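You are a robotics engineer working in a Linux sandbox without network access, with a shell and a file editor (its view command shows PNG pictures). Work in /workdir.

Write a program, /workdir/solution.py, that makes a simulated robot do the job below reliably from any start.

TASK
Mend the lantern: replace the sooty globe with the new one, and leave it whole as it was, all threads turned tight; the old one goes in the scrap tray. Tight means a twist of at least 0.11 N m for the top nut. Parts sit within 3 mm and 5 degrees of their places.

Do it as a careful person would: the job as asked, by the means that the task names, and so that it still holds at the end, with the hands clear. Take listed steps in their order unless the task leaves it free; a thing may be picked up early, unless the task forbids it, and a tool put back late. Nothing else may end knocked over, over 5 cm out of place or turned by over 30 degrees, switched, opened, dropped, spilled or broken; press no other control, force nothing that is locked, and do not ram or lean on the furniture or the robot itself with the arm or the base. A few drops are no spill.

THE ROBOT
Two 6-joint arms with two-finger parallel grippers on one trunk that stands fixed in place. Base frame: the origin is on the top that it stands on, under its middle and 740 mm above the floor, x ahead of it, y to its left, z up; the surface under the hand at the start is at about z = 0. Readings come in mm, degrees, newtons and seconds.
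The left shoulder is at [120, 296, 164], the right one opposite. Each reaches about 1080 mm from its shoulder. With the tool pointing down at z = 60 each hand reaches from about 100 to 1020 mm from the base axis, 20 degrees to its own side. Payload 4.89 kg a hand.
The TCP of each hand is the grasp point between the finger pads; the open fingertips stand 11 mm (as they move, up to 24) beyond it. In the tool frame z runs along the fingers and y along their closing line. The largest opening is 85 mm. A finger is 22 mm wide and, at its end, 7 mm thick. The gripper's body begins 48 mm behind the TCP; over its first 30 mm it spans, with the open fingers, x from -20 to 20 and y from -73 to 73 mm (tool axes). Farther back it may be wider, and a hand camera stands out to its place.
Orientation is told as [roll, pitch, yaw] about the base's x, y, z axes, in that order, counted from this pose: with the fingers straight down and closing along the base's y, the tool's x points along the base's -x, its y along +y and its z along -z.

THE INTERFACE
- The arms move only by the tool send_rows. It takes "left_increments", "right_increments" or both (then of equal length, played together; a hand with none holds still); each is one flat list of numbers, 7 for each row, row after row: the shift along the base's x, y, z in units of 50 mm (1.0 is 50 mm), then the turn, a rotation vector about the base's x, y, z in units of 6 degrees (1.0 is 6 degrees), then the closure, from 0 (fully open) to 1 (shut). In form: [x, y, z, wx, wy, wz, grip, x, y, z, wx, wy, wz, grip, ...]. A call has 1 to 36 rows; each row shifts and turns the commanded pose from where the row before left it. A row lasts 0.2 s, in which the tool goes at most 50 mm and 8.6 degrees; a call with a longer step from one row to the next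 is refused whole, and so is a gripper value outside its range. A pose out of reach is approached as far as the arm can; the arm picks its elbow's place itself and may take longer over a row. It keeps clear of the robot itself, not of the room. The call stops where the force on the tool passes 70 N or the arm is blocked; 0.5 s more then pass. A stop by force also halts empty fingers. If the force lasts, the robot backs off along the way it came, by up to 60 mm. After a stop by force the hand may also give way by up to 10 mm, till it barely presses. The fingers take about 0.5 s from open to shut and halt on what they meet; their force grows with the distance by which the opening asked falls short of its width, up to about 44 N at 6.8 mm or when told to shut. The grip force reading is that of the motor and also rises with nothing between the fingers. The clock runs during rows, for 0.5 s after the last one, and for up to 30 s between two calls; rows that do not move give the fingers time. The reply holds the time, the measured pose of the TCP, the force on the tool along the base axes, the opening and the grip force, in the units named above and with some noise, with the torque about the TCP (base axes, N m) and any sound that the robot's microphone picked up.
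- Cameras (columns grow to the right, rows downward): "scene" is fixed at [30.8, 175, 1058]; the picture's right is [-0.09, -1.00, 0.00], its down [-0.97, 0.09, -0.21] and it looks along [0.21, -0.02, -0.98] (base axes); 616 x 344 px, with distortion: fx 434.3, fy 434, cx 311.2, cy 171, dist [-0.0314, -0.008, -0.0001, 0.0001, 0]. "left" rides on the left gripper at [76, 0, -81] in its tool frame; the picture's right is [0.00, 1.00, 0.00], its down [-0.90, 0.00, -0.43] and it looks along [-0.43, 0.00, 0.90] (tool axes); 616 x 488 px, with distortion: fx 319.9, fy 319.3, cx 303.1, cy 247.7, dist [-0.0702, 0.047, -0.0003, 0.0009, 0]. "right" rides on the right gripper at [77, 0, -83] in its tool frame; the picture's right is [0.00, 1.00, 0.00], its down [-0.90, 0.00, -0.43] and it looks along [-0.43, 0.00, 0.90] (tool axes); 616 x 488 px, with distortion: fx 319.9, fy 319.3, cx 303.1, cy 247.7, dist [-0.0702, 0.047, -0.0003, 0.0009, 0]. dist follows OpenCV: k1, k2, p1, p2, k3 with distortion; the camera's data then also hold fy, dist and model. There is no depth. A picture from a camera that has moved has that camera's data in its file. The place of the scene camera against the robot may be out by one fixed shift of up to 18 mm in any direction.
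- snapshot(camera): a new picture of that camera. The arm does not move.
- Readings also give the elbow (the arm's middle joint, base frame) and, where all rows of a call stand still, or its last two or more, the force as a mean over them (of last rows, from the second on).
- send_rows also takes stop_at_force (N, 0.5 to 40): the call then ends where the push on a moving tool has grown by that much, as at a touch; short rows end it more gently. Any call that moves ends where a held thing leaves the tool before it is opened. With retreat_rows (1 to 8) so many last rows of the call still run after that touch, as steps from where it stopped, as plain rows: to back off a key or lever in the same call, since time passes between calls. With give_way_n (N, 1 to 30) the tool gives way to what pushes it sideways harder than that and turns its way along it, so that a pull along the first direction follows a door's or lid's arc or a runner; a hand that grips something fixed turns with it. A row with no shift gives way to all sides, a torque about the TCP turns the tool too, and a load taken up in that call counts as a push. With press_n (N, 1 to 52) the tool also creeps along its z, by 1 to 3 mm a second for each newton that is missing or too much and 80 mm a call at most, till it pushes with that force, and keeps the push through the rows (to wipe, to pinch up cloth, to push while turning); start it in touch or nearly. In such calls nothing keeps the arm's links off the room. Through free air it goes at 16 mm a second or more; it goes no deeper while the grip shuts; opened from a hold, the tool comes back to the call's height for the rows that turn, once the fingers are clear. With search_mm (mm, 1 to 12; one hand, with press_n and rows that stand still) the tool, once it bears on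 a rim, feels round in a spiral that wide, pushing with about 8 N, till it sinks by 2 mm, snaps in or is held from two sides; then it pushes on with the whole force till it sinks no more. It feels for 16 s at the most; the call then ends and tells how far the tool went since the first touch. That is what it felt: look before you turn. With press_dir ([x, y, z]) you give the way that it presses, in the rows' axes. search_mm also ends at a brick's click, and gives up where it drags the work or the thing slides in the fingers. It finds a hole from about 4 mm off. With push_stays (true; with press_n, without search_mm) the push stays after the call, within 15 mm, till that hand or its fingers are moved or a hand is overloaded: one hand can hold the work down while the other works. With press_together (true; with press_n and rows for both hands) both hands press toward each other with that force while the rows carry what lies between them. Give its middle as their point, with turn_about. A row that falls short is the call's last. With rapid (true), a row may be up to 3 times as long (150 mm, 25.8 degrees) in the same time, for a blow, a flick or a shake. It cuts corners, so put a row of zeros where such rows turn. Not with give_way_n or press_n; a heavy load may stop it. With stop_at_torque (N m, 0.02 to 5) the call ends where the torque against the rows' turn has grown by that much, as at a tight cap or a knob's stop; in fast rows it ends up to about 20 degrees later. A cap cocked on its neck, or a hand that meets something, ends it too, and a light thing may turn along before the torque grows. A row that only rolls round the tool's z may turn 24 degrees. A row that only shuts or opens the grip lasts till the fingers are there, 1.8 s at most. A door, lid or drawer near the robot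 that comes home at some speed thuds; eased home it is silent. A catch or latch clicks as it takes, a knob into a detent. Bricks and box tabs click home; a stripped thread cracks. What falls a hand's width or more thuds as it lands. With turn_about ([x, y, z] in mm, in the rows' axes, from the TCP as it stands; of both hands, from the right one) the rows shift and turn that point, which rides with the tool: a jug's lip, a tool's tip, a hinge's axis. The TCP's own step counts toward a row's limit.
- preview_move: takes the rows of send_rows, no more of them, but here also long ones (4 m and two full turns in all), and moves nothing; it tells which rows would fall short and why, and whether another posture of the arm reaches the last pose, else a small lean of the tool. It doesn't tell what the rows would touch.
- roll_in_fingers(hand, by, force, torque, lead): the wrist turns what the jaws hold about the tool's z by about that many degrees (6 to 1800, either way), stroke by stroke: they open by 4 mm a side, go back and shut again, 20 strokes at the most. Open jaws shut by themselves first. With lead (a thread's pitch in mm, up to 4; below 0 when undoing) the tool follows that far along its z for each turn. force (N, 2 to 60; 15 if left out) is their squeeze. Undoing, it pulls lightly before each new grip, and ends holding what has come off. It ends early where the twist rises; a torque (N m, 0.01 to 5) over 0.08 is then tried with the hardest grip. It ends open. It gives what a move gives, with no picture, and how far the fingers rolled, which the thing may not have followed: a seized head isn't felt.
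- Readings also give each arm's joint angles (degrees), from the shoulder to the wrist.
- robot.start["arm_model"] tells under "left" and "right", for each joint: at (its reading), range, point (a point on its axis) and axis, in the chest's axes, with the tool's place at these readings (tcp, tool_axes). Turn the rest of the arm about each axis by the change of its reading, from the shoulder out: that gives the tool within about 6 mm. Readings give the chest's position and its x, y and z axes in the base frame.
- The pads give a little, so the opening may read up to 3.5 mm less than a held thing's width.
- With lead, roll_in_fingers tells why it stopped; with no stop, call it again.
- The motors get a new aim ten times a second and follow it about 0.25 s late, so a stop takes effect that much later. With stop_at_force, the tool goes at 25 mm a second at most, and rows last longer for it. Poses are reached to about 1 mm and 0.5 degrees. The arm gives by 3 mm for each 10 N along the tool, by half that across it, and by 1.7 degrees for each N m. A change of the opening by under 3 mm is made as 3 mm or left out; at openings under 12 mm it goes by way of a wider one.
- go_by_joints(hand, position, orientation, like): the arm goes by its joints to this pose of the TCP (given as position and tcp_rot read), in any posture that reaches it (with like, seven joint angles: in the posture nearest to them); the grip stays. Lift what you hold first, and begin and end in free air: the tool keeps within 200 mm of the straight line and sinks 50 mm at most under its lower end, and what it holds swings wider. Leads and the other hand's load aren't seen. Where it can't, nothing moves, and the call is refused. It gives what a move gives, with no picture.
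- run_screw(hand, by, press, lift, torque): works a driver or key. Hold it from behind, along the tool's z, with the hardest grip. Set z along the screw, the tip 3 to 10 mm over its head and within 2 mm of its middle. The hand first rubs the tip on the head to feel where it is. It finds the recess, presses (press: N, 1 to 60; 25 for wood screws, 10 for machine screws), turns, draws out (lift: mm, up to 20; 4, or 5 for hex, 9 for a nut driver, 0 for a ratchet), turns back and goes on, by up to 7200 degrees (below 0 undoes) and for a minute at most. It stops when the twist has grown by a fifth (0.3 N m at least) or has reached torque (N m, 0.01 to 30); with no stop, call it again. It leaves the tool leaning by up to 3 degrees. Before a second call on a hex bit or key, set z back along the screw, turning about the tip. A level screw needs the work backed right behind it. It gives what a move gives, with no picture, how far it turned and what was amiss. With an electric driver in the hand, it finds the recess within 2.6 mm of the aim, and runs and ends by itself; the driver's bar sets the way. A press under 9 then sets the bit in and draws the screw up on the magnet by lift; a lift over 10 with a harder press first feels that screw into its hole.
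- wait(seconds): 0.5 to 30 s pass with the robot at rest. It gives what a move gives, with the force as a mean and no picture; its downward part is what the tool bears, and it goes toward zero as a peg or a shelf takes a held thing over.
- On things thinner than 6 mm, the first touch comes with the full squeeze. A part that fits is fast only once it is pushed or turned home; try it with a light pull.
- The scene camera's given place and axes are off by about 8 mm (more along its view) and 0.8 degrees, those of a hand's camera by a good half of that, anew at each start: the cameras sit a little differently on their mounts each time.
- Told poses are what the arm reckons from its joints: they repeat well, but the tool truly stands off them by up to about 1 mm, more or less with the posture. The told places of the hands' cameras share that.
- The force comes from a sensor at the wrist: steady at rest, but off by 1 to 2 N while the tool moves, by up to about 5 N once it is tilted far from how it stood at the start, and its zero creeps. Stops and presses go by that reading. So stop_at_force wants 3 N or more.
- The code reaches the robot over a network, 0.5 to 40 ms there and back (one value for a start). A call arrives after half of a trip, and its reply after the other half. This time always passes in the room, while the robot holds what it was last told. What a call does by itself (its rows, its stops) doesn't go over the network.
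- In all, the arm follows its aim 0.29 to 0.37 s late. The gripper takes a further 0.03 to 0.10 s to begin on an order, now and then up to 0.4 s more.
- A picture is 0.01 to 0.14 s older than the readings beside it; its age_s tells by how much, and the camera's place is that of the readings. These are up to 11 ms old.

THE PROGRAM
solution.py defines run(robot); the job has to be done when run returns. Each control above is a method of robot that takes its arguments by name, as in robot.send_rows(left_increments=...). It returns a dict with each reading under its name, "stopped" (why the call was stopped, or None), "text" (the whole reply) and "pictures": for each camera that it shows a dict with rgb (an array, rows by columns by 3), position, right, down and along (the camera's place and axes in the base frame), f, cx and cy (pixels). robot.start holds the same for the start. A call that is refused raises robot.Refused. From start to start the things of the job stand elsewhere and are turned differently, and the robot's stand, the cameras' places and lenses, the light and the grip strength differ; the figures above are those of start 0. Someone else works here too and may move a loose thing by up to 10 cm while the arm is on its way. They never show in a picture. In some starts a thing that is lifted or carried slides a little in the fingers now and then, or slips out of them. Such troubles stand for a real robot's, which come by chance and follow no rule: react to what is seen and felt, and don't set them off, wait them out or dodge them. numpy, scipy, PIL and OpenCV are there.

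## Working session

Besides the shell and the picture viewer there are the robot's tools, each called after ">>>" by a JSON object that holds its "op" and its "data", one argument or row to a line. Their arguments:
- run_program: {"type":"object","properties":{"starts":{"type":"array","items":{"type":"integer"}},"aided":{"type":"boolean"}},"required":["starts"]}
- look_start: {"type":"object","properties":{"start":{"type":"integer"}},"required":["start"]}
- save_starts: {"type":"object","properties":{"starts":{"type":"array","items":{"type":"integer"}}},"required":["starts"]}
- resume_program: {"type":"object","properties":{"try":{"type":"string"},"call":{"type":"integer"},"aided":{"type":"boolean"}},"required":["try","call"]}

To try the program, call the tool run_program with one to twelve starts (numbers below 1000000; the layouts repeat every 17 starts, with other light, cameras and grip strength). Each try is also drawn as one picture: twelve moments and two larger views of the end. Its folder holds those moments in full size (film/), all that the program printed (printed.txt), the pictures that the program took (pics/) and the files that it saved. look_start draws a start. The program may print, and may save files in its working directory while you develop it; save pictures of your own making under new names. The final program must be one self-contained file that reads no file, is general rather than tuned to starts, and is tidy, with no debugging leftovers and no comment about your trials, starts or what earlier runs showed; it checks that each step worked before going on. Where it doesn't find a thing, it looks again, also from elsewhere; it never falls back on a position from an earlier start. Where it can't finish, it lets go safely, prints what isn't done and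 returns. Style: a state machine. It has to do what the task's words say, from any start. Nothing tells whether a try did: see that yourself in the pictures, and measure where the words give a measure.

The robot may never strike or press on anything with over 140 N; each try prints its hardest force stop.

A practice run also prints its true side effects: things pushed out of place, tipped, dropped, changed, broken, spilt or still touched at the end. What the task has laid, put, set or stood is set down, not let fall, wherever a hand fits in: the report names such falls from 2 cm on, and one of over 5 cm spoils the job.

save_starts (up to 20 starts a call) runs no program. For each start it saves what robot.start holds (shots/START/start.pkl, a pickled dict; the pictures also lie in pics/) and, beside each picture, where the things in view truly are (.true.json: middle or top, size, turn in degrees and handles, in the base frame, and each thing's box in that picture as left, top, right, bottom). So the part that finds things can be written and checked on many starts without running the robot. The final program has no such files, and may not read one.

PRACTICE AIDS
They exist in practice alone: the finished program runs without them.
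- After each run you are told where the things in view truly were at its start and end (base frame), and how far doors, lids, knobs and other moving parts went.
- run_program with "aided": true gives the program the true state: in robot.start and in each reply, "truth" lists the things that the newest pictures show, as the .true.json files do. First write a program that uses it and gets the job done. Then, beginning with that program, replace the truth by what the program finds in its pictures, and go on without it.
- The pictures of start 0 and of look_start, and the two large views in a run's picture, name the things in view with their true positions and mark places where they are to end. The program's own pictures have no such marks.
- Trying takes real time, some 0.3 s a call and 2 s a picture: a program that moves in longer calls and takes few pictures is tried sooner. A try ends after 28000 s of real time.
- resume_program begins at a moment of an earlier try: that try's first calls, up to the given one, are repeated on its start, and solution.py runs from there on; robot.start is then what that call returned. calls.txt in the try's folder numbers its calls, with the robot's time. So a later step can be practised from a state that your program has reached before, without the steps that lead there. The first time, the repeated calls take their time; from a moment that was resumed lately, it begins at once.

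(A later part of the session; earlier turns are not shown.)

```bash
        """Whether the arm gets to the first pose by its route, and from there to the others."""
        route = self._route(poses[0])
        path = self._divide(route[:-2:len(route) // 12 + 1] + route[-2:] + list(poses[1:]), 500, 45)
        try:
            return "short" not in self.robot.preview_move(**self._rows(path))["text"]
        except self.robot.Refused:
            return False

    def move(self, *poses, step=40.0, angle=8.0, **guards):
        """Go through the poses by step mm or angle degrees a row; tell whether it was stopped."""
        path = self._divide(list(poses), step, angle)
        path.append(path[-1])
        stopped = False
        while path and not stopped:
            part, path = path[:MOST_ROWS], path[MOST_ROWS:]
            reply = self.robot.send_rows(**self._rows(part), **guards)
            stopped = bool(reply["stopped"])
            self.aim = part[-1]
            self._read(reply)
        if stopped or "press_n" in guards:
            self.aim = Pose(at_height(self.aim.position, self.pose.position[2]), self.pose.yaw, self.aim.lean)
        if not self.aim.near(self.pose, 2.0):
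            self.aim = self.pose
        if self.load and not self.has_hold():
            raise Trouble(f"the part has slipped out of the {self.side} hand")
        return stopped

    def go(self, *poses, **pace):
        """Move through free air, and make sure of arriving."""
        for way in (poses, poses[-1:]):
            if self.move(*way, **pace):
                raise Trouble(f"the {self.side} hand was stopped on its way")
            if self.pose.near(poses[-1], 2.0):
                return
            if not self.pose.near(poses[-1], 15.0):
                break
        raise Trouble(f"the {self.side} hand falls short")

    def settle(self, pose):
        """Make a short move, and take up what is left of the miss."""
        self.move(pose)
        for _ in range(2):
            if self.pose.distance_to(pose) > 0.7:
                self.aim = Pose(self.pose.position, self.aim.yaw, self.aim.lean)
                self.move(pose)

    def rise(self):
        """Take the empty hand straight up."""
        if self.aim.position[2] < CRUISE - 2:
            self.go(self.aim.at(CRUISE), Pose(at_height(self.aim.position, CRUISE), self.aim.yaw))

    def travel(self, pose):
        if not self.aim.near(pose, 0.5):
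            if not self.load:
                self.rise()
            self.go(*self._route(pose), step=30.0 if self.load else 45.0)

    def feel(self, pose, step, force=TOUCH):
        """Go slowly to the pose; tell whether something was met first."""
        return self.move(pose, step=step, stop_at_force=force)

    def grip(self, gap):
        if gap != self.asked_gap:
            self.asked_gap = gap
            self.move(self.aim)

    def let_go(self):
        self.load = None
        self.grip(self.hold.opening() if self.hold else OPEN)


E
cat > src/60_bench.py <<'E'
# ---------------------------------------------------------------------------------------------
# What stands where

class Where(Enum):
    TABLE = auto()     # loose, anywhere
    LANTERN = auto()   # in its place on the lantern
    ROD = auto()       # round the lantern's rod, but not put there properly
    TRAY = auto()
    HAND = auto()
    LOST = auto()


@dataclass(eq=False)
class Thing:
    name: str
    shape: Shape
    where: Where
    seat: float = 0.0       # height of its foot on the lantern
    holds: list = ()        # the first is the usual one, from its top
    fallen: Shape = None
    rests: tuple = ()       # the tilts at which it can come to rest after a fall
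    place: np.ndarray = None
    axes: np.ndarray = None   # None while it stands upright

    def grip(self):
        """The height of the TCP over its foot in the usual hold."""
        return self.holds[0].height + self.holds[0].back

    def shape_at(self, axes):
        return self.shape if axes is None or axes[2, 2] > 0.7 else self.fallen


NUT_HOLDS = [Hold(0, 11, 0, 16, 25), *(Hold(0, 14, way, 14, 25) for way in (90, 65, 115)),
             Hold(0, 8, 180, 18, 25), *(Hold(0, 12, way, 19, 25) for way in (25, 155, 45, 135)),
             Hold(0, 10, 90, 16, 20, pinch=True)]
HOOD_HOLDS = [Hold(0, 24, 0, 15.5, 41), Hold(0, 29, 25, 14, 41), Hold(44, 4.8, 126, 17, 2, pinch=True)]
GLOBE_HOLDS = [Hold(0, 52, 0, 16, 57), *(Hold(0, 40, way, 2, 57) for way in (90, 65, 115)),
               *(Hold(0, 50, way, 8, 57) for way in (25, 45)), Hold(25, 35, 90, 8, 70, pinch=True)]

SURE, LIKELY = 0.6, 0.35   # shares of an outline that lie on edges of the picture
ROD_TOP = TANK.height
TALLEST = 270.0
MAST = np.array(           # upright columns (x, y, radius, top) that cover the camera mast
    [(0, 0, 50, 45), (-15, 0, 28, 900), (57, 17, 10, 132), (57, -17, 10, 132)]
    + [(x, 0, 27, 132) for x in range(-85, 41, 25)], float)


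class Bench:
    """The robot's knowledge of the table."""

    def __init__(self):
        self.tank = Thing("lantern", TANK, Where.TABLE)
        self.old = Thing("sooty globe", SOOTY_GLOBE, Where.LANTERN, 84, GLOBE_HOLDS, FALLEN_SOOTY_GLOBE, (90,))
        self.new = Thing("new globe", GLOBE, Where.TABLE, 84, GLOBE_HOLDS, FALLEN_GLOBE, (90,))
        self.hood = Thing("hood", HOOD, Where.LANTERN, 145, HOOD_HOLDS, FALLEN_HOOD, (135, 180))
        self.nut = Thing("top nut", NUT, Where.LANTERN, 184, NUT_HOLDS, FALLEN_NUT, (90, 180))
        self.parts = [self.old, self.new, self.hood, self.nut]
        self.tray, self.tray_turn = None, 0
        self.chart = Chart(WORK_AREA, 5.0)
        self.bare = None
        self.strangers = np.zeros((0, 4))

    def that_are(self, *wheres):
        return [thing for thing in [self.tank] + self.parts if thing.where in wheres]

    def standing(self):
        return [thing for thing in self.that_are(Where.TABLE, Where.ROD, Where.TRAY) if thing.place is not None]

    def stack(self, thing):
        riders = self.that_are(Where.LANTERN) if thing is self.tank else []
        return [(thing.shape_at(thing.axes), 0)] + [(part.shape, part.seat) for part in riders]

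    def body(self, thing):
        if thing.where is Where.LANTERN:
            return Body([(thing.shape, 0)], self.tank.place + thing.seat * UP)
        return Body(self.stack(thing), thing.place, np.eye(3) if thing.axes is None else thing.axes)

    def bearer(self, part):
        """The thing whose place tells where the part is."""
        return self.tank if part.where is Where.LANTERN else part

    def together(self, thing):
        """The thing and what it is threaded on."""
        return [thing, self.tank] if thing.where in (Where.LANTERN, Where.ROD) else [thing]

    def alone(self, thing, view):
        """The view, blind to the other things."""
        return view.without([self.body(other) for other in self.standing() if other not in self.together(thing)])

    def in_tray(self, place, margin):
        offset = (place - self.tray) @ turn(self.tray_turn * UP)
        return bool((np.abs(offset[:2]) < TRAY_SIZE[:2] / 2 - margin).all())

    # The order of work

    def undone(self):
        """The parts that are not yet in their places, in the order in which they go there."""
        return [part for part in self.parts if part.where is not (Where.TRAY if part is self.old else Where.LANTERN)]

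    def next_part(self):
        """The part that is due, or else the topmost one in its way."""
        due, threaded = self.undone()[0], self.that_are(Where.LANTERN, Where.ROD)
        if due is self.old and due not in threaded:
            return due
        return ([due] + [part for part in self.parts[self.parts.index(due):] if part in threaded])[-1]

    def goal(self, part):
        """Where the TCP has to take the part; None for a part that is only to be put aside."""
        if part is self.old:
            return at_height(self.tray, TRAY_FLOOR + part.grip())
        return at_height(self.tank.place, part.seat + part.grip()) if self.undone()[0] is part else None

    # Finding things

    def follow(self, thing, view, least):
        """Find the thing near its last place; tell how far it is from there, or None."""
        view, known = self.alone(thing, view), self.body(thing)
        body = fit(known, [view])
        if body.support < SURE and thing.axes is None and thing.where is not Where.ROD:
            found = candidates(view, body.stack, area_round(thing.place, 200), thing.place[2])
            bodies = [body] + [fit(replace(known, foot=place), [view]) for place, _ in found]
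            body = max(bodies, key=lambda b: b.support)
        if body.support < least:
            return None
        thing.place = body.foot
        return apart(body.foot, known.foot)

    def sight(self, thing, view):
        shift = self.follow(thing, view, LIKELY)
        if shift is None:
            if thing is not self.tank:
                thing.where = Where.LOST
            raise Trouble(f"the {thing.name} is not as it was")
        return shift

    def glance(self, view, but):
        """Keep up with any other loose part that has been moved."""
        for part in self.parts:
            if part.where is Where.TABLE and part is not but:
                self.follow(part, view, 0.75)

    def sight_tray(self, view):
        place, score, angle = find_tray(view, area_round(self.tray, 260))
        note("tray", place, score, angle)
        if score < 0.6:
            raise Trouble("the tray is not where it was")
        shift, self.tray, self.tray_turn = apart(place, self.tray), place, angle
        return shift

    def search(self, thing, views):
        """Find the thing standing anywhere on the table; tell whether that worked."""
        doubt, stack, sightings = np.array([30.0, 30.0, 6.0, 0.0, 0.0]), self.stack(thing), []
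        for view in views:
            view = self.alone(thing, view)
            bodies = [fit(Body(stack, place), [view], doubt, (9, 6, 4, 3, 2, 2))
                      for place, _ in candidates(view, stack, WORK_AREA)]
            best = max(bodies, key=lambda body: body.support, default=None)
            if best and best.support > LIKELY:
                sightings.append((at_height(best.foot, 0), best.support))
        for place, weight in gather(sightings)[:1]:
            if weight > SURE:
                thing.place = place
                return True
        return False

    def search_tray(self, views):
        sightings = [found for found in (find_tray(view, WORK_AREA) for view in views) if found[1] > 0.8]
        for place, weight in gather([found[:2] for found in sightings])[:1]:
            if weight > 0.85:
                self.tray, self.tray_turn = place, min(sightings, key=lambda found: apart(found[0], place))[2]
                return True
        return False

    def glimpses(self, part, views, area):
        """Places on the table that show the colours of a lost part, the likeliest first."""
        sightings = [found for view in views for shape in (part.shape, part.fallen)
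                     for found in candidates(self.alone(part, view), [(shape, 0)], area)]
        return [place for place, _ in gather(sightings)
                if self.bare[self.chart.distances(place) < 110].any() and length(place) > 40]

    def guesses(self, part, place):
        """The ways in which a part may have come to rest at this place."""
        on_rod = part.where is Where.ROD
        for tilt in (0, *((20,) if on_rod else part.rests)):
            for azimuth in range(0, 360, 60 if on_rod else 30) if tilt % 180 else [0]:
                axes = turn(azimuth * UP) @ turn([0, tilt, 0])
                body = Body([(part.shape_at(axes), 0)], np.zeros(3), axes)
                for level in (part.seat, part.seat + 8, min(part.seat + 30, ROD_TOP)) if on_rod else [0]:
                    yield replace(body, foot=at_height(place, level) - body.spot())

    def map_table(self, views):
        """Note where the top is bare; whatever else stands ahead of the robot counts as tall."""
        self.bare = bare_wood(views, self.chart)
        strange = ~self.bare & (self.chart.places[..., 0] > 170) & (self.chart.distances(self.tray) > 115)
        for thing in self.standing():
            strange &= self.chart.distances(thing.place) > thing.shape.radius + 30
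        strange = cv2.morphologyEx(strange.astype(np.uint8), cv2.MORPH_OPEN, np.ones((5, 5), np.uint8))
        rim = self.chart.places[cv2.morphologyEx(strange, cv2.MORPH_GRADIENT, np.ones((2, 2), np.uint8)) > 0][::2]
        self.strangers = np.column_stack([rim[:, :2], np.full((len(rim), 2), (5.0, TALLEST))])

    # Room to work in

    def columns(self, but=()):
        """Upright columns (x, y, radius, top) that cover all but these things."""
        columns = [MAST, self.strangers] + [self.body(t).slices()[:, :4] for t in self.standing() if t not in but]
        if self.tray is not None:
            rim = np.array([(a, b, 0) for a in np.linspace(-1, 1, 13) for b in (-1, 1)])
            rim = self.tray + np.vstack([rim, rim[:, [1, 0, 2]]]) * TRAY_SIZE / 2 @ turn(-self.tray_turn * UP)
            columns.append(np.column_stack([rim[:, :2], np.full((len(rim), 2), (7.0, TRAY_SIZE[2]))]))
        return np.vstack(columns)

    def clearance(self, balls, but=()):
        columns = self.columns(but)
        level = np.linalg.norm(balls[:, None, :2] - columns[:, :2], axis=-1) - columns[:, 2]
        above = balls[:, 2:3] - columns[:, 3]
        gaps = np.where(above > 0, np.hypot(np.maximum(level, 0), above), level)
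        return float((gaps - balls[:, 3:]).min())

    def headroom(self, balls, load):
        """How far a hand and its load have to be raised to pass well clear of the table and all on it."""
        columns, slices = self.columns(), load.slices()
        places = np.vstack([balls[:, :2], slices[:, :2]])
        radii = np.append(balls[:, 3], slices[:, 2])
        bottoms = np.append(balls[:, 2] - balls[:, 3], slices[:, 4])
        level = np.linalg.norm(places[:, None] - columns[:, :2], axis=-1) - columns[:, 2] - radii[:, None]
        return float((np.where(level < 25, columns[:, 3], 15).max(axis=1) + 12 - bottoms).max())

    def free_spots(self, part, arms):
        """Bare places with room round them in the reach of these arms, the best first."""
        chart = self.chart
        room = cv2.distanceTransform(np.pad(self.bare, 1).astype(np.uint8), cv2.DIST_L2, 5)[1:-1, 1:-1] * chart.cell
        for x, y, radius, top in self.columns():
            if top != TALLEST:
                room = np.minimum(room, chart.distances((x, y)) - radius - 0.1 * min(top, 300))
        score = np.minimum(room, 110) - 0.1 * chart.distances(self.tank.place) + 200
        score[room < part.shape.radius + 25] = 0
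        for arm in arms:
            score[np.abs(chart.distances(arm.base) - 470) > 170] = 0
        return [place for place, _ in chart.peaks(score, 12, 0.0, 60)]


E
cat > src/70_job.py <<'E'
# ---------------------------------------------------------------------------------------------
# The job

class State(Enum):
    SURVEY = auto()
    SEEK = auto()
    PLAN = auto()
    UNSCREW = auto()
    TAKE = auto()
    PARK = auto()
    SCRAP = auto()
    SEAT = auto()
    THREAD = auto()
    RUN_DOWN = auto()
    TIGHTEN = auto()
    INSPECT = auto()
    RECOVER = auto()
    GIVE_UP = auto()
    DONE = auto()


SURVEYS = [  # rounds of looks: (arm, x, y, backward lean of the tool)
    [(1, 330, -300, 30), (0, 330, 140, 30), (0, 400, 380, 20), (1, 400, -60, 20)],
    [(1, 330, -200, 0), (0, 300, 220, 0), (0, 330, 470, 30), (1, 330, 20, 30)]]
HOVER = 245.0     # height of the TCP at which the open hand clears the lantern
PITCH = 1.0
TURNS = 6.0       # about so many take the nut from the hood to the rod's end
TIGHT = 0.2
MOST_TROUBLES, MOST_STEPS = 14, 200
NUDGES = [reach * heading(angle + 30 * reach) for reach in (1.3, 2.6) for angle in range(0, 360, 60)]


class Job:
    """The state machine.  Each state's method does one step, checks it and names the next state."""

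    def __init__(self, robot):
        self.robot = robot
        self.bench = Bench()
        self.arms = [Arm(robot, side, self.bench.headroom) for side in ("left", "right")]
        self.arm, self.part = self.arms[0], None
        self.turns_up = 0.0   # how far the nut is undone
        self.tight = False
        self.unsure = False   # something has gone wrong since the last survey
        self.troubles = 0

    def run(self):
        state = State.SURVEY
        for _ in range(MOST_STEPS):
            try:
                state = getattr(self, state.name.lower())()
            except (Trouble, self.robot.Refused) as trouble:
                print(f"{state.name.lower()}: {trouble}")
                self.troubles += 1
                state = State.RECOVER if self.troubles <= MOST_TROUBLES else State.GIVE_UP
            if state is State.DONE:
                return
        self.give_up()

    # States

    def survey(self):
        """Look over the whole table and find everything that stands on it."""
        bench, views, first = self.bench, [], self.bench.bare is None
        for looks in SURVEYS:
            views += self.look_round(looks)
            missing = [thing for thing in bench.that_are(Where.TABLE)
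                       if thing.axes is not None or not bench.search(thing, views)]
            if bench.search_tray(views) and bench.tank not in missing and not (first and missing):
                for part in missing:
                    part.where = Where.LOST
                if not bench.that_are(Where.LOST):
                    bench.map_table(views)
                self.unsure = False
                return State.PLAN
        raise Trouble("not found: " + (", ".join(thing.name for thing in missing) or "scrap tray"))

    def seek(self):
        """Find a part that has gone astray, on the rod or on the table, and how it has come to rest."""
        bench = self.bench
        part = self.part = bench.that_are(Where.LOST)[0]
        last = part.place
        if apart(last, bench.tank.place) < 80 and self.find_at(part, bench.tank.place, Where.ROD):
            return State.PLAN
        if apart(last, bench.tank.place) >= 80 and self.find_at(part, last, Where.TABLE):
            return State.PLAN
        views, tried = [], []
        for looks in SURVEYS:
            views += self.look_round(looks)
            for place in bench.glimpses(part, views, WORK_AREA)[:3]:
                if all(apart(place, other) > 40 for other in tried):
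                    tried.append(place)
                    if self.find_at(part, place, Where.TABLE):
                        return State.PLAN
        if self.find_at(part, bench.tank.place, Where.ROD):
            return State.PLAN
        part.place = last
        raise Trouble(f"the {part.name} is nowhere to be seen")

    def plan(self):
        """Choose what to do next."""
        bench, arm = self.bench, self.arm
        if arm.load:
            goal = bench.goal(self.part)
            if self.unsure or goal is None or arm.hold is not self.part.holds[0] or not self.stance(arm, goal):
                return State.PARK
            return {bench.old: State.SCRAP, bench.nut: State.THREAD}.get(self.part, State.SEAT)
        if self.unsure:
            return State.SURVEY
        if bench.that_are(Where.LOST):
            return State.SEEK
        if not bench.undone():
            return State.INSPECT if self.tight else State.RUN_DOWN
        self.part = bench.next_part()
        return State.UNSCREW if self.part is bench.nut and self.part.where is Where.LANTERN else State.TAKE

    def unscrew(self):
        """Break the nut loose and turn it, stroke by stroke, until it lifts off."""
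        arm, low, high = self.reach_for_nut(undoing=True)
        self.clasp(FIRM)
        self.tight, free = False, arm.twist
        arm.move(arm.aim, press_n=12)
        arm.move(arm.aim.moved(yaw=60), angle=4, press_n=12)
        if abs(arm.twist - free) > 0.12:
            raise Trouble("the nut does not come loose")
        self.turns_up += 60 / 360
        self.clasp(SQUEEZE)
        while self.turns_up < TURNS + 4:
            stopped = self.stroke(high, 12, 0.1)
            if (stopped or self.turns_up > TURNS - 0.5) and not self.holds_fast():
                self.turns_up = TURNS
                self.lift()
                return State.PLAN
            self.regrip(low)
        self.turns_up = TURNS
        raise Trouble("the nut does not come off")

    def take(self):
        """Pick the part up from wherever it is."""
        bench, part = self.bench, self.part
        grasp = self.choose_grasp(part)
        if grasp is None and part is bench.old and bench.in_tray(bench.body(part).middle(), 20):
            part.where = Where.TRAY
            return State.PLAN
        if grasp is None:
            raise Trouble(f"no hand can get at the {part.name}")
        self.close_in(grasp)
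        self.clasp(SQUEEZE if self.arm.hold.width > 6 else FIRM)
        self.lift()
        return State.PLAN

    def park(self):
        """Stand the part on a bare spot, leaning the hand over if the part is held askew."""
        arm, bench, goal = self.arm, self.bench, self.bench.goal(self.part)
        relay = goal is not None and arm.hold is self.part.holds[0] and not self.stance(arm, goal)
        spots = bench.free_spots(self.part, self.arms if relay else [arm])
        for lean in (80, 75, 70, 60, 30, 0):
            for spot in spots:
                poses = [arm.pose_for(spot, arm.bearing(spot) + roll, lean) for roll in range(-150, 151, 30)]
                poses = [pose for pose in poses if self.over_ground(arm, pose, 0) > 1]
                if not poses:
                    break
                pose = self.choose(arm, poses, least=15, prefer=arm.roll(arm.aim))
                if pose:
                    self.set_down(spot, pose.yaw, Where.TABLE, lean)
                    return State.PLAN
        raise Trouble(f"there is no room for the {self.part.name}")

    def scrap(self):
        """Stand the sooty globe in the middle of the tray."""
        arm, bench = self.arm, self.bench
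        for _ in range(4):
            yaw = self.work_yaw(arm, bench.goal(self.part))
            arm.travel(arm.pose_for(at_height(bench.tray, TRAY_SIZE[2] + 15), yaw))
            if bench.sight_tray(self.look_past_load()) < 15:
                self.set_down(at_height(bench.tray, TRAY_FLOOR), yaw, Where.TRAY)
                return State.PLAN
        raise Trouble("the tray does not stay put")

    def seat(self):
        """Lower the new globe or the hood over the rod and onto its seat."""
        arm, part = self.arm, self.part
        self.line_up(self.work_yaw(arm, self.bench.goal(part), [self.bench.tank]))
        self.slide_down()
        self.release(Where.LANTERN)
        arm.go(arm.aim.at(HOVER))
        self.check_seated(part)
        return State.PLAN

    def thread(self):
        """Start the nut on the rod."""
        arm, nut = self.arm, self.part
        low, high = self.sweep(arm, self.bench.goal(nut), [self.bench.tank])
        self.line_up(high)
        if not arm.feel(arm.aim.moved((nut.seat - arm.carried().foot[2]) * UP), 1.0):
            raise Trouble("the nut does not meet the rod")
        self.turns_up = TURNS
        self.stroke(low, 12, 0.08)
        if not self.holds_fast():
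            raise Trouble("the nut has not caught the thread")
        self.release(Where.LANTERN)
        arm.go(arm.aim.at(HOVER))
        return State.RUN_DOWN

    def run_down(self):
        """Turn the nut, stroke by stroke, until it meets the hood."""
        arm, low, high = self.reach_for_nut(undoing=False)
        self.clasp(SQUEEZE)
        jams = 0
        while self.turns_up > -4 and jams < 2:
            near_end = self.turns_up - (high - low) / 360 < 0.7
            stopped = self.stroke(low, 6 if near_end else 12, 0.08)
            if stopped and self.turns_up < 1.5:
                self.turns_up = 0.0
                arm.let_go()
                arm.go(arm.aim.at(HOVER))
                return State.TIGHTEN
            jams = jams + 1 if stopped else 0
            self.regrip(high)
        print("run_down: the nut does not run as it should")
        self.troubles += 1
        self.turns_up = TURNS - 1
        arm.let_go()
        arm.go(arm.aim.at(HOVER))
        return State.UNSCREW

    def tighten(self):
        """Turn the nut on in small steps, bearing down on the lantern, till the twist is enough."""
        arm, low, _ = self.reach_for_nut(undoing=False)
        free = arm.twist
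        self.clasp(FIRM)
        arm.move(arm.aim, press_n=12)
        while arm.aim.yaw > low and not self.tight:
            step = 3 if arm.twist - free > 0.06 else 8
            arm.move(arm.aim.moved(yaw=-step), angle=2, press_n=12)
            self.tight = arm.twist - free > TIGHT
        arm.let_go()
        arm.go(arm.aim.at(HOVER))
        if not self.tight:
            raise Trouble("the nut is not tight yet")
        return State.INSPECT

    def inspect(self):
        """See that the lantern is whole and the sooty globe in the tray, and take the hands away."""
        bench = self.bench
        arm = self.arm_over(bench.tank.place, HOVER)
        self.overlook(bench.tank.place)
        arm.go(Pose(at_height(bench.tank.place, HOVER), arm.aim.yaw))
        for part in (bench.hood, bench.nut):
            self.check_seated(part)
        self.arm_over(bench.tray, CRUISE)
        view = self.overlook(bench.tray)
        bench.sight_tray(view)
        bench.sight(bench.old, view)
        if not bench.in_tray(bench.body(bench.old).middle(), 20):
            bench.old.where = Where.LOST
            raise Trouble("the sooty globe is not in the tray")
        for arm in self.arms:
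            arm.travel(arm.home)
        print("The lantern is mended.")
        return State.DONE

    def recover(self):
        """Get the hand clear after a step that went wrong; it keeps what it still holds."""
        arm = self.arm
        self.unsure = True
        if arm.load and arm.has_hold():
            self.draw_clear()
            return State.PLAN
        if arm.load:
            self.lose(arm.carried().spot())
        arm.let_go()
        if length(arm.aim.lean) > 35:
            arm.go(arm.aim.backed(55))
        arm.rise()
        arm.grip(OPEN)
        return State.PLAN

    def give_up(self):
        """Stand down whatever is held, take the hands away and say what is left to do."""
        steps = [self.recover] + ([self.park] if self.arm.load else [])
        for step in steps + [self.arm.let_go] + [lambda arm=arm: arm.travel(arm.home) for arm in self.arms]:
            try:
                step()
            except (Trouble, self.robot.Refused) as trouble:
                print(f"give_up: {trouble}")
        undone = [f"the {part.name} is not in its place" for part in self.bench.undone()]
        undone += [] if self.tight else ["the top nut is not known to be tight"]
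        print("Not done: " + "; ".join(undone or ["the last check"]) + ".")
        return State.DONE

    # Planning

    def use(self, arm):
        """Clear the way for this arm."""
        for other in self.arms:
            if other is not arm:
                other.travel(other.home)
        self.arm = arm
        return arm

    def choose(self, arm, poses, but=(), least=-np.inf, prefer=0.0, gap=OPEN, costs=0.0):
        """Of the poses that the arm reaches, the one with most room round the hand; None if there is none."""
        rooms = np.array([min(self.bench.clearance(arm.balls(pose, gap), but), 40.0) for pose in poses])
        costs = costs - rooms + [0.01 * abs(arm.roll(pose) - prefer) for pose in poses]
        tried = []
        for index in np.argsort(costs):
            if rooms[index] >= least and all(poses[index].angle_to(other) > 40 for other in tried):
                if arm.can_reach(poses[index]):
                    note("choose", poses[index].yaw, poses[index].lean, "room", rooms[index])
                    return poses[index]
                tried.append(poses[index])
        return None

    def stance(self, arm, place, but=()):
        """The best pose with the tool straight down and the TCP at this place; None if it is out of reach."""
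        poses = [Pose(place, arm.bearing(place) + roll) for roll in range(-150, 151, 15)]
        return self.choose(arm, poses, but, prefer=arm.roll(arm.aim) if arm.load else 0.0)

    def work_yaw(self, arm, place, but=()):
        pose = self.stance(arm, place, but)
        if pose is None:
            raise Trouble(f"the {arm.side} hand cannot get there")
        return pose.yaw

    def arm_over(self, place, z):
        """Put to use an arm that gets to this height over the place."""
        for arm in self.arms:
            if self.stance(self.use(arm), at_height(place, z)):
                return arm
        raise Trouble("no hand can get there")

    def sweep(self, arm, place, but):
        """The widest range of yaws through which the hand can roll at this place."""
        poses = {roll: Pose(place, arm.bearing(place) + roll) for roll in range(-150, 151, 30)}
        clear = {roll: self.bench.clearance(arm.balls(pose), but) > 5 for roll, pose in poses.items()}
        for width in (300, 240, 180, 120):
            for low in sorted(range(-150, 151 - width, 30), key=lambda low: abs(low + width / 2)):
                ends = poses[low], poses[low + width]
                if all(clear[roll] for roll in range(low, low + width + 1, 30)) and arm.can_reach(*ends):
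                    return ends[0].yaw, ends[1].yaw
        raise Trouble(f"the {arm.side} hand has no room to turn")

    @staticmethod
    def over_ground(arm, pose, ground):
        """How far the hand, open or shut on its part, stays over a level surface."""
        balls = np.vstack([arm.balls(pose, gap) for gap in (arm.hold.width, arm.hold.opening())])
        return float((balls[:, 2] - balls[:, 3]).min() - ground)

    def choose_grasp(self, part):
        """Put to use an arm and a hold for the part, best one that gets it to its goal; tell the pose."""
        goal, able = self.bench.goal(part), None
        for hold in part.holds:
            for arm in self.arms:
                pose = self.grasp_pose(arm, hold, part)
                if pose and (goal is None or hold.way or self.stance(arm, goal, [self.bench.tank])):
                    return pose
                able = able or (arm if pose else None)
            if able:
                return self.grasp_pose(able, hold, part)
        return None

    def grasp_pose(self, arm, hold, part):
        body, poses, costs = self.bench.body(part), [], []
        arm.hold = hold
        for position, axes in hold.frames(body):
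            pose = Pose.of(position, axes, arm.bearing(position))
            if length(pose.lean) < 60 and abs(arm.roll(pose)) < 168:
                lack = max(1.5 - self.over_ground(arm, pose, body.bottom()), 0)
                if lack < 4:
                    poses.append(pose.moved(lack * UP))
                    camera_below = axes[:, 0] @ body.axes[:, 2] < -0.2   # once the part is stood up
                    costs.append(length(pose.lean) / 2 + 5 * lack + 40 * camera_below)
        if not poses:
            return None
        prefer = 150.0 if part is self.bench.nut and hold.way == 0 else 0.0
        return self.choose(self.use(arm), poses, self.bench.together(part), 0, prefer, hold.opening(), np.array(costs))

    # Looking

    def look_round(self, looks):
        views = []
        for index, x, y, lean in looks:
            arm = self.use(self.arms[index])
            pose = Pose(np.array([x, y, 400.0]), 0.0, np.array([0.0, lean, 0.0]))
            if arm.can_reach(pose):
                arm.travel(pose)
                views.append(arm.look())
        return views

    def overlook(self, place, yaw=None, z=CRUISE):
        """A view from straight over the place."""
        arm = self.arm
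        over = Pose(at_height(place, z), self.work_yaw(arm, at_height(place, z)) if yaw is None else yaw)
        ahead = over.moved(55 * heading(over.yaw))
        arm.travel(ahead if arm.can_reach(ahead) else over)
        arm.grip(OPEN)
        return arm.look()

    def look_past_load(self):
        """See how the part sits in the fingers; the view that is given back is blind to it."""
        arm = self.arm
        view = arm.look()
        doubt = [0.2, 0.2, 5.0, 0.15, 0.15] if arm.hold is NUT_HOLDS[0] else [1.0, 1.0, 5.0, 1.0, 1.0]
        body = fit(arm.carried(), [view], np.array(doubt), (20, 14, 9, 5, 3, 2))
        if body.support > LIKELY:
            arm.carry(body)
        view = view.without([arm.carried()])
        self.bench.glance(view, self.part)
        return view

    def find_at(self, part, place, where):
        """Look closely whether the lost part is about this place; tell whether it is."""
        bench = self.bench
        arm = next((arm for arm in self.arms if self.stance(self.use(arm), at_height(place, CRUISE))), None)
        if arm is None:
            return False
        view = self.overlook(place)
        part.where = where
        try:
            places = [place] if where is Where.ROD else bench.glimpses(part, [view], area_round(place, 160))[:2]
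            self.examine(part, view, [guess for place in places for guess in bench.guesses(part, place)])
        except Trouble:
            part.where = Where.LOST
        return part.where is where

    def examine(self, thing, view, guesses):
        """Settle which guess at the thing is right, by views all round it.

        The first time that an arm does so, it also learns how its camera truly sits on the hand.
        """
        arm, bench = self.arm, self.bench
        views, bodies = [bench.alone(thing, view)], []
        for guess in guesses:
            doubt = np.array([30.0, 30.0, 6.0, 20.0 if guess.tilt() % 180 > 1 else 0.0, 0.0])
            body = fit(guess, views, doubt, (12, 9, 6, 4, 3, 2))
            if body.support > LIKELY:
                bodies.append((replace(body, foot=at_height(body.foot, guess.foot[2])), doubt))
        if not bodies:
            raise Trouble(f"the {thing.name} is not there")
        bodies.sort(key=lambda pair: -pair[0].support)
        views += [bench.alone(thing, view) for view in self.circle(thing, bodies[0][0])]
        results = []
        for start, doubt in bodies[:6]:
            learn = not arm.calibrated
            doubt = doubt * [1, 1, 0, 1, 0] if learn else np.array([30.0, 30.0, 10.0, 20.0, 20.0])
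            arm.mount *= not learn
            body = fit(start, views[:1], doubt, (12, 9, 6, 4, 2), learn) if learn else start
            body = fit(body, views, doubt, (20, 15, 12, 8, 5, 3, 2, 2) if learn else (9, 6, 4, 3, 2, 2), learn)
            results.append((body.support - 0.02 * max(abs(body.bottom() - start.bottom()) - 4, 0), body, arm.mount.copy()))
        score, body, arm.mount[:] = max(results, key=lambda result: result[0])
        singles = [fit(body, [view], spans=(3, 2)) for view in views]
        if score < 0.5 or any(single.support > LIKELY and apart(single.foot, body.foot) > 1.5 for single in singles):
            arm.mount *= arm.calibrated
            raise Trouble(f"the views of the {thing.name} do not agree")
        arm.calibrated = True
        thing.place, thing.axes = body.foot, body.axes if body.tilt() > 6 else None
        if thing.axes is None:
            thing.place = at_height(body.middle(), body.foot[2] if abs(body.foot[2]) > 2 else 0)
        note("EXAMINED", thing.name, thing.where, body.middle(), body.tilt(), body.axes[:, 2], score)

    def circle(self, thing, body):
        """Three views from close over the body, with the hand turned a different way for each."""
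        arm, but = self.arm, self.bench.together(thing)
        for z in (HOVER if self.bench.tank in but else body.top() + 90, HOVER, CRUISE):
            place = at_height(body.middle(), z)
            try:
                low, high = self.sweep(arm, place, but)
            except Trouble:
                continue
            middle, spread, views = (low + high) / 2, min((high - low) / 2, 120), []
            arm.travel(Pose(place, middle))
            for yaw in (middle, middle + spread, middle - spread):
                arm.go(Pose(place, yaw), angle=22)
                views.append(arm.look())
            return views
        raise Trouble(f"there is no room to look round the {thing.name}")

    def check_seated(self, part):
        view = self.arm.look()
        self.bench.sight(self.bench.tank, view)
        seat = self.bench.body(part)
        body = fit(seat, [view], np.full(5, 3.0))
        note("seated", part.name, body.foot - seat.foot, body.tilt(), body.support)
        if body.support < LIKELY or length(body.foot - seat.foot) > 3 or body.tilt() > 5:
            self.part = part
            self.lose(seat.foot)
            raise Trouble(f"the {part.name} does not sit as it should")

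    # Handling

    def lose(self, place):
        self.part.where, self.part.place, self.arm.load = Where.LOST, place, None
        self.tight = self.tight and self.part is self.bench.old

    def close_in(self, grasp):
        """Bring the open fingers round the part, looking again at each stage."""
        arm, bench, part = self.arm, self.bench, self.part
        thing, foot = bench.bearer(part), bench.body(part).foot
        if not arm.calibrated:
            view, known = self.overlook(thing.place, z=400), bench.body(thing)
            found = candidates(view, known.stack, area_round(thing.place, 200)) if thing.axes is None else []
            self.examine(thing, view, [known] + [replace(known, foot=place) for place, _ in found])
        top = max(bench.body(other).top() for other in bench.together(part) if other.where is not Where.LANTERN)
        lead = (top + 14 - grasp.position[2]) / -grasp.axes()[2, 2] + fingertip(arm.hold.opening())
        for _ in range(5):
            if apart(arm.aim.position, bench.body(part).middle()) > 15 or arm.aim.position[2] > top + 100:
                view = self.overlook(bench.body(part).middle(), grasp.yaw)
                bench.glance(view, thing)
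                if bench.sight(thing, view) > 25:
                    continue
            grasp, foot = grasp.moved(bench.body(part).foot - foot), bench.body(part).foot
            if bench.clearance(arm.balls(grasp, arm.hold.opening()), bench.together(part)) < -5:
                raise Trouble(f"there is no room round the {part.name} any more")
            close = apart(arm.aim.position, grasp.backed(lead).position) < 15 and length(grasp.lean) < 1
            (arm.go if close else arm.travel)(grasp.backed(lead))
            if bench.sight(thing, arm.look()) > 4:
                continue
            grasp, foot = grasp.moved(bench.body(part).foot - foot), bench.body(part).foot
            arm.asked_gap = arm.hold.opening()
            arm.go(grasp.backed(lead))
            if not arm.feel(grasp, 4.0) and (arm.hold.way or bench.sight(thing, arm.look()) < 2):
                arm.settle(grasp.moved(bench.body(part).foot - foot))
                return
            arm.asked_gap = OPEN if arm.hold.way == 0 else arm.asked_gap
            arm.go(grasp.backed(lead))
        raise Trouble(f"the fingers do not get round the {part.name}")

    def clasp(self, squeeze):
        self.arm.grip(self.arm.hold.width - squeeze)
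        if not self.arm.has_hold():
            self.lose(self.bench.body(self.part).spot())
            raise Trouble(f"the fingers have missed the {self.part.name}")

    def lift(self):
        """Draw the part up till it is clear of whatever it stood on."""
        arm, part, start = self.arm, self.part, self.arm.aim
        body, where = self.bench.body(part), part.where
        if where is Where.LANTERN:
            body.foot[2] = arm.pose.position[2] - part.grip()
        arm.carry(body)
        part.where = Where.HAND
        try:
            self.draw_clear()
        except Trouble:
            if arm.has_hold():
                arm.feel(start, 4.0)
                arm.load, part.where = None, where
                if part is self.bench.nut and where is Where.ROD:
                    part.where, self.turns_up = Where.LANTERN, min(self.turns_up, TURNS - 1)
            raise
        self.look_past_load()

    def draw_clear(self):
        arm, body = self.arm, self.arm.carried()
        threaded = apart(body.middle(), self.bench.tank.place) < 45 and body.bottom() > 70
        rise = ROD_TOP + 5 - body.bottom() if threaded else 12
        if rise > 0 and arm.feel(arm.aim.moved(rise * UP), 4.0, force=4.5):
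            raise Trouble(f"the {self.part.name} does not come free")

    def release(self, where):
        self.part.place, self.part.axes, self.part.where = self.arm.carried().foot, None, where
        self.arm.let_go()

    def set_down(self, spot, yaw, where, lean=90.0):
        """Lower the part onto the spot, let it go and see that it stands."""
        arm, part = self.arm, self.part
        if where is Where.TABLE:
            arm.travel(arm.pose_for(spot + 27 * UP, yaw, lean))
            self.look_past_load()
        arm.go(arm.pose_for(spot + 12 * UP, yaw, lean), step=10)
        met = arm.feel(arm.aim.moved(-30 * UP), 1.5)
        body = arm.carried()
        if met and body.bottom() > spot[2] + 8 and arm.hold.way == 0:
            self.bench.bare[self.bench.chart.distances(spot) < 30] = False
            raise Trouble(f"the {part.name} does not find its footing")
        self.release(where)
        if body.tilt() > 3 or not met:
            self.lose(spot)
        arm.go(arm.aim.backed(55), step=10 if part.where is Where.LOST else 40)
        if part.where is where:
            part.place[2] = spot[2]
            self.bench.sight(part, arm.look())

    def line_up(self, yaw):
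        """Hold the part upright just over the end of the rod."""
        arm, tank = self.arm, self.bench.tank
        arm.travel(arm.pose_for(at_height(tank.place, ROD_TOP + 12), yaw))
        for _ in range(5):
            shift = self.bench.sight(tank, self.look_past_load())
            if shift > 15:
                arm.travel(arm.pose_for(at_height(tank.place, ROD_TOP + 12), yaw))
                continue
            arm.settle(arm.pose_for(at_height(tank.place, ROD_TOP + 6), yaw))
            if shift < 1.5:
                return
        raise Trouble("the lantern does not stay put")

    def slide_down(self):
        """Lower the part to its seat, trying a little to each side where it catches."""
        arm, line, seat = self.arm, self.arm.aim, self.part.seat
        for attempt, nudge in enumerate([0] * 3 + NUDGES):
            seated = arm.aim.moved((seat - arm.carried().foot[2]) * UP)
            met = self.part is self.bench.new and arm.aim.distance_to(seated) > 20 and arm.feel(seated.backed(12), 5.0)
            met = met or arm.feel(seated.backed(-6), 1.5)
            note("slide", self.part.name, met, arm.carried().foot[2] - seat, arm.force)
            if met and arm.carried().foot[2] < seat + 3:
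                return
            push = arm.force
            arm.move(arm.aim.moved(4 * UP))
            push = at_height(push - arm.force, 0)
            if attempt == 0:
                self.look_past_load()
            if attempt < 3:
                nudge = arm.aim.position - line.position + unit(push) * min(2 * length(push), 1.2)
            arm.move(line.moved(nudge).at(arm.aim.position[2]))
        raise Trouble(f"the {self.part.name} does not go down to its seat")

    # Turning the nut

    def nut_grasp(self, yaw):
        nut = self.bench.nut
        z = nut.seat + PITCH * np.clip(self.turns_up, 0, TURNS) + nut.grip()
        return Pose(at_height(self.bench.tank.place, z), yaw)

    def reach_for_nut(self, undoing):
        """Get the fingers round the nut, ready for a stroke; tell the arm and its range of yaws."""
        self.part, place = self.bench.nut, self.nut_grasp(0).position
        arm = self.arm_over(place, place[2])
        arm.hold = self.part.holds[0]
        low, high = self.sweep(arm, place, [self.bench.tank])
        self.close_in(self.nut_grasp(low if undoing else high))
        return arm, low, high

    def stroke(self, yaw, pace, twist):
        """Turn the nut with a light press till the hand is at this yaw; tell whether it stuck before."""
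        arm, start = self.arm, self.arm.aim.yaw
        stopped = arm.move(arm.aim.moved(yaw=yaw - start), angle=pace, press_n=4, stop_at_torque=twist)
        self.turns_up += (arm.aim.yaw - start) / 360
        return stopped

    def holds_fast(self):
        """Whether the thread holds the nut against a light pull."""
        arm, start = self.arm, self.arm.aim
        fast = arm.feel(start.moved(6 * UP), 0.5, force=3.0)
        if fast:
            arm.move(arm.aim.at(start.position[2]))
        return fast

    def regrip(self, yaw):
        """Let the nut go, roll the hand back and take the nut again."""
        arm = self.arm
        arm.grip(60.0)
        arm.go(replace(arm.aim, yaw=yaw), self.nut_grasp(yaw), angle=22)
        self.clasp(SQUEEZE)


def run(robot):
    Job(robot).run()
E
python - <<'E'
from ed import sub
sub('90_dev.py','MOST_TROUBLES = 3','MOST_TROUBLES = 6',
'''    if who not in ("search", "sight") or b.support > 0.3 or _sys._getframe(1).f_code.co_name == "sight":
        note("fit", who, len(body.stack), int(body.stack[0][0].radius), b.foot, "d", b.foot - body.foot, "lean", swing(UP, b.axis)[:2], "sup", b.support, *(["mount", views[0].mount] if k.get("calibrate") else []))''',
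'''    up = _sys._getframe(1); names = []
    while up and len(names) < 4: names.append(up.f_code.co_name); up = up.f_back
    if "search" in names[:2] or ("glance" in names and apart(b.foot, body.foot) < 8) or (b.support < 0.3 and ("glance" in names or who == "examine")): return b
    note("fit", who, f"v{len(views)}", len(body.stack), int(body.stack[0][0].radius), b.foot, "d", b.foot - body.foot, "lean", swing(UP, b.axes[:, 2])[:2], "sup", b.support, *(["mount", views[0].mount] if a[2:] and a[2] else []))''')
E
./build.sh; cat > t11.py <<'E'
from dev import *
# tray from the low pose with the globe in hand
for run in ('015_start0','015_start2','015_start7'):
    t=Try(run)
    for n in t.snaps:
        if t.who[n].startswith('scrap/set_down/look_past'):
            d=t.d(n); v=t.view(n); c=tru(d,'sooty globe'); tr=tru(d,'scrap tray')
            v=v.without([Body([(GLOBE,0)],c-35*UP)])
            print(run,d['pos'],tr,find_tray(v,area_round(c,260)))
E
python t11.py
```

```text
1735 solution.py
015_start0 [275.9, 451.4, 107.1] [280. 450.  13.] (array([283., 455.,   0.]), 0.9038821458816528, 90)
015_start2 [228.5, 203.9, 108.7] [230. 200.  13.] (array([229., 196.,   0.]), 0.9275805950164795, 90)
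015_start7 [374.6, 335.0, 115.1] [375. 332.  13.] (array([378., 327.,   0.]), 0.9134819507598877, 42)
```

```bash
cd /workdir && wc -l src/* && cat build.sh && cat src/10_head.py src/20_shapes.py
```

```text
   58 src/10_head.py
   69 src/20_shapes.py
  284 src/30_vision.py
  105 src/40_search.py
  263 src/50_arm.py
  241 src/60_bench.py
  658 src/70_job.py
   57 src/90_dev.py
 1735 total
#!/bin/bash
cd /workdir
if [ "$1" = final ]; then cat src/[1-7]*.py | grep -v '^ *note(' > solution.py; else cat src/[1-9]*.py > solution.py; fi
python -c "import ast;ast.parse(open('solution.py').read())" && wc -l solution.py
"""Mend the lantern: swap the sooty globe for the new one and put everything back tight.

The hand cameras find the parts by fitting their turned outlines to the pictures.  A state
machine takes the lantern apart and builds it up again, checking each step by sight and by feel.
Lengths are in mm, angles in degrees, forces in N, twists in N m; places are in the base frame.
"""
import copy
from dataclasses import dataclass, field, replace
from enum import Enum, auto

import cv2
import numpy as np
from scipy.spatial.transform import Rotation

UP = np.array([0.0, 0.0, 1.0])
TOOL_DOWN = np.diag([-1.0, 1.0, -1.0])


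class Trouble(Exception):
    """A step has not worked out."""


def turn(vector):
    """The matrix of a rotation vector in degrees."""
    return Rotation.from_rotvec(np.asarray(vector, float), degrees=True).as_matrix()


def turn_vector(matrix):
    return Rotation.from_matrix(matrix).as_rotvec(degrees=True)


def heading(angle):
    return np.array([np.cos(np.radians(angle)), np.sin(np.radians(angle)), 0.0])


def at_height(place, z):
    return np.array([place[0], place[1], z], float)


def apart(a, b):
    """The level distance between two places."""
    return float(np.hypot(a[0] - b[0], a[1] - b[1]))


def unit(v):
    return v / np.maximum(np.linalg.norm(v, axis=-1, keepdims=True), 1e-9)


def length(v):
    return float(np.linalg.norm(v))


def swing(a, b):
    """The least rotation that takes direction a to direction b, as a vector in degrees."""
    normal = np.cross(a, b)
    return unit(normal) * np.degrees(np.arctan2(length(normal), np.dot(a, b)))


# ---------------------------------------------------------------------------------------------
# The shapes of the things

@dataclass
class Shape:
    """A turned part with its foot at the origin and its axis along z."""
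    profile: list                                # (radius, height), from the foot up
    rings: list = field(default_factory=list)    # (radius, height, kind of edge)
    walls: list = field(default_factory=list)    # (radius, from height, to height, kind of edge)
    signs: list = field(default_factory=list)    # (mark, height, inner radius, outer radius, weight)

    def __post_init__(self):
        discs = [self.profile[0]]
        for a, b in zip(self.profile, self.profile[1:]):
            discs.extend(np.linspace(a, b, int(abs(b[1] - a[1]) // 3) + 2)[1:])
        self.discs = np.array(discs, float)
        self.radius, self.height = self.discs.max(axis=0)


TANK = Shape(
    profile=[(58, 4.5), (58, 6.5), (54.3, 9), (54.3, 33.5), (51, 38), (27, 55), (27, 77), (33, 81), (34.2, 90),
             (5, 90.1), (5, 97), (11, 107), (11, 124), (3, 136), (3, 192), (2, 194)],
    rings=[(58, 4.5, "blue"), (58, 6.5, "blue"), (54.3, 33.5, "blue"), (34.2, 89.8, "unblue")],
    walls=[(54.3, 10, 30, "blue"), (3, 185, 192, "gold")],
    signs=[("blue", 31, 36, 50, 1.0), ("wood", 0, 68, 80, 0.7)])
COLLAR = Shape(profile=[point for point in TANK.profile if point[1] > 60])
GLOBE = Shape(
    profile=[(29.3, 0.9), (29.3, 70)],
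    rings=[(27.5, 70, "rim"), (29.3, 0.9, "glass")],
    walls=[(29.3, 5, 55, "glass")],
    signs=[("ridge", 70, 26.3, 29.5, 1.0)])
SOOTY_GLOBE = Shape(profile=GLOBE.profile, rings=[(27.5, 70, "rim")], signs=GLOBE.signs)
HOOD = Shape(
    profile=[(49.8, 0), (49.8, 1), (33, 13), (20.5, 14), (20.5, 34), (16.3, 39)],
    rings=[(49.8, 0.8, "blue"), (16, 39.7, "crease"), (3.2, 39.8, "hole")],
    signs=[("blue", 4, 24, 48, 1.0), ("wood", 0, 57, 67, 0.7)])
NUT = Shape(
    profile=[(7.5, 0), (7.5, 3), (11.8, 3.1), (12.4, 5), (12.4, 15), (9, 17.7), (4, 19.6), (0, 20)],
    rings=[(12.4, 15, "gleam"), (11.8, 3.1, "gold")],
    walls=[(12.4, 5, 14, "gold")],
    signs=[("gold", 17, 0, 9, 1.0), ("wood", 0, 26, 40, 1.0)])

# The same parts as they show when they have fallen over.
FALLEN_GLOBE = Shape(
    profile=GLOBE.profile,
    rings=[(29.3, 0.9, "glass"), (29.3, 70, "glass")],
    walls=[(29.3, 4, 35, "glass"), (29.3, 39, 67, "glass")],
    signs=[("grey", 30, 0, 24, 1.0), ("wood", 0, 62, 74, 0.5)])
FALLEN_SOOTY_GLOBE = Shape(
    profile=GLOBE.profile,
    rings=[(29.3, 0.9, "grey"), (29.3, 70, "grey")],
    walls=[(29.3, 4, 35, "grey"), (29.3, 39, 67, "grey")],
    signs=FALLEN_GLOBE.signs)
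FALLEN_HOOD = Shape(
    profile=HOOD.profile,
    rings=[(49.8, 0.8, "blue"), (20.5, 34, "blue"), (16.3, 39, "blue")],
    signs=[("blue", 25, 0, 28, 1.0), ("wood", 0, 66, 78, 0.5)])
FALLEN_NUT = Shape(
    profile=NUT.profile,
    rings=[(7.5, 0, "gold"), (11.8, 3.1, "gold"), (12.4, 15, "gold"), (9, 17.7, "gold"), (4, 19.6, "gold"),
           (3, -0.1, "hole")],
    walls=NUT.walls,
    signs=[("gold", 12, 0, 8, 1.0), ("wood", 0, 26, 40, 0.5)])

RIM_WIDTH = 2.3
TRAY_SIZE = np.array([150.0, 120.0, 25.0])
TRAY_FLOOR = 4.0
```

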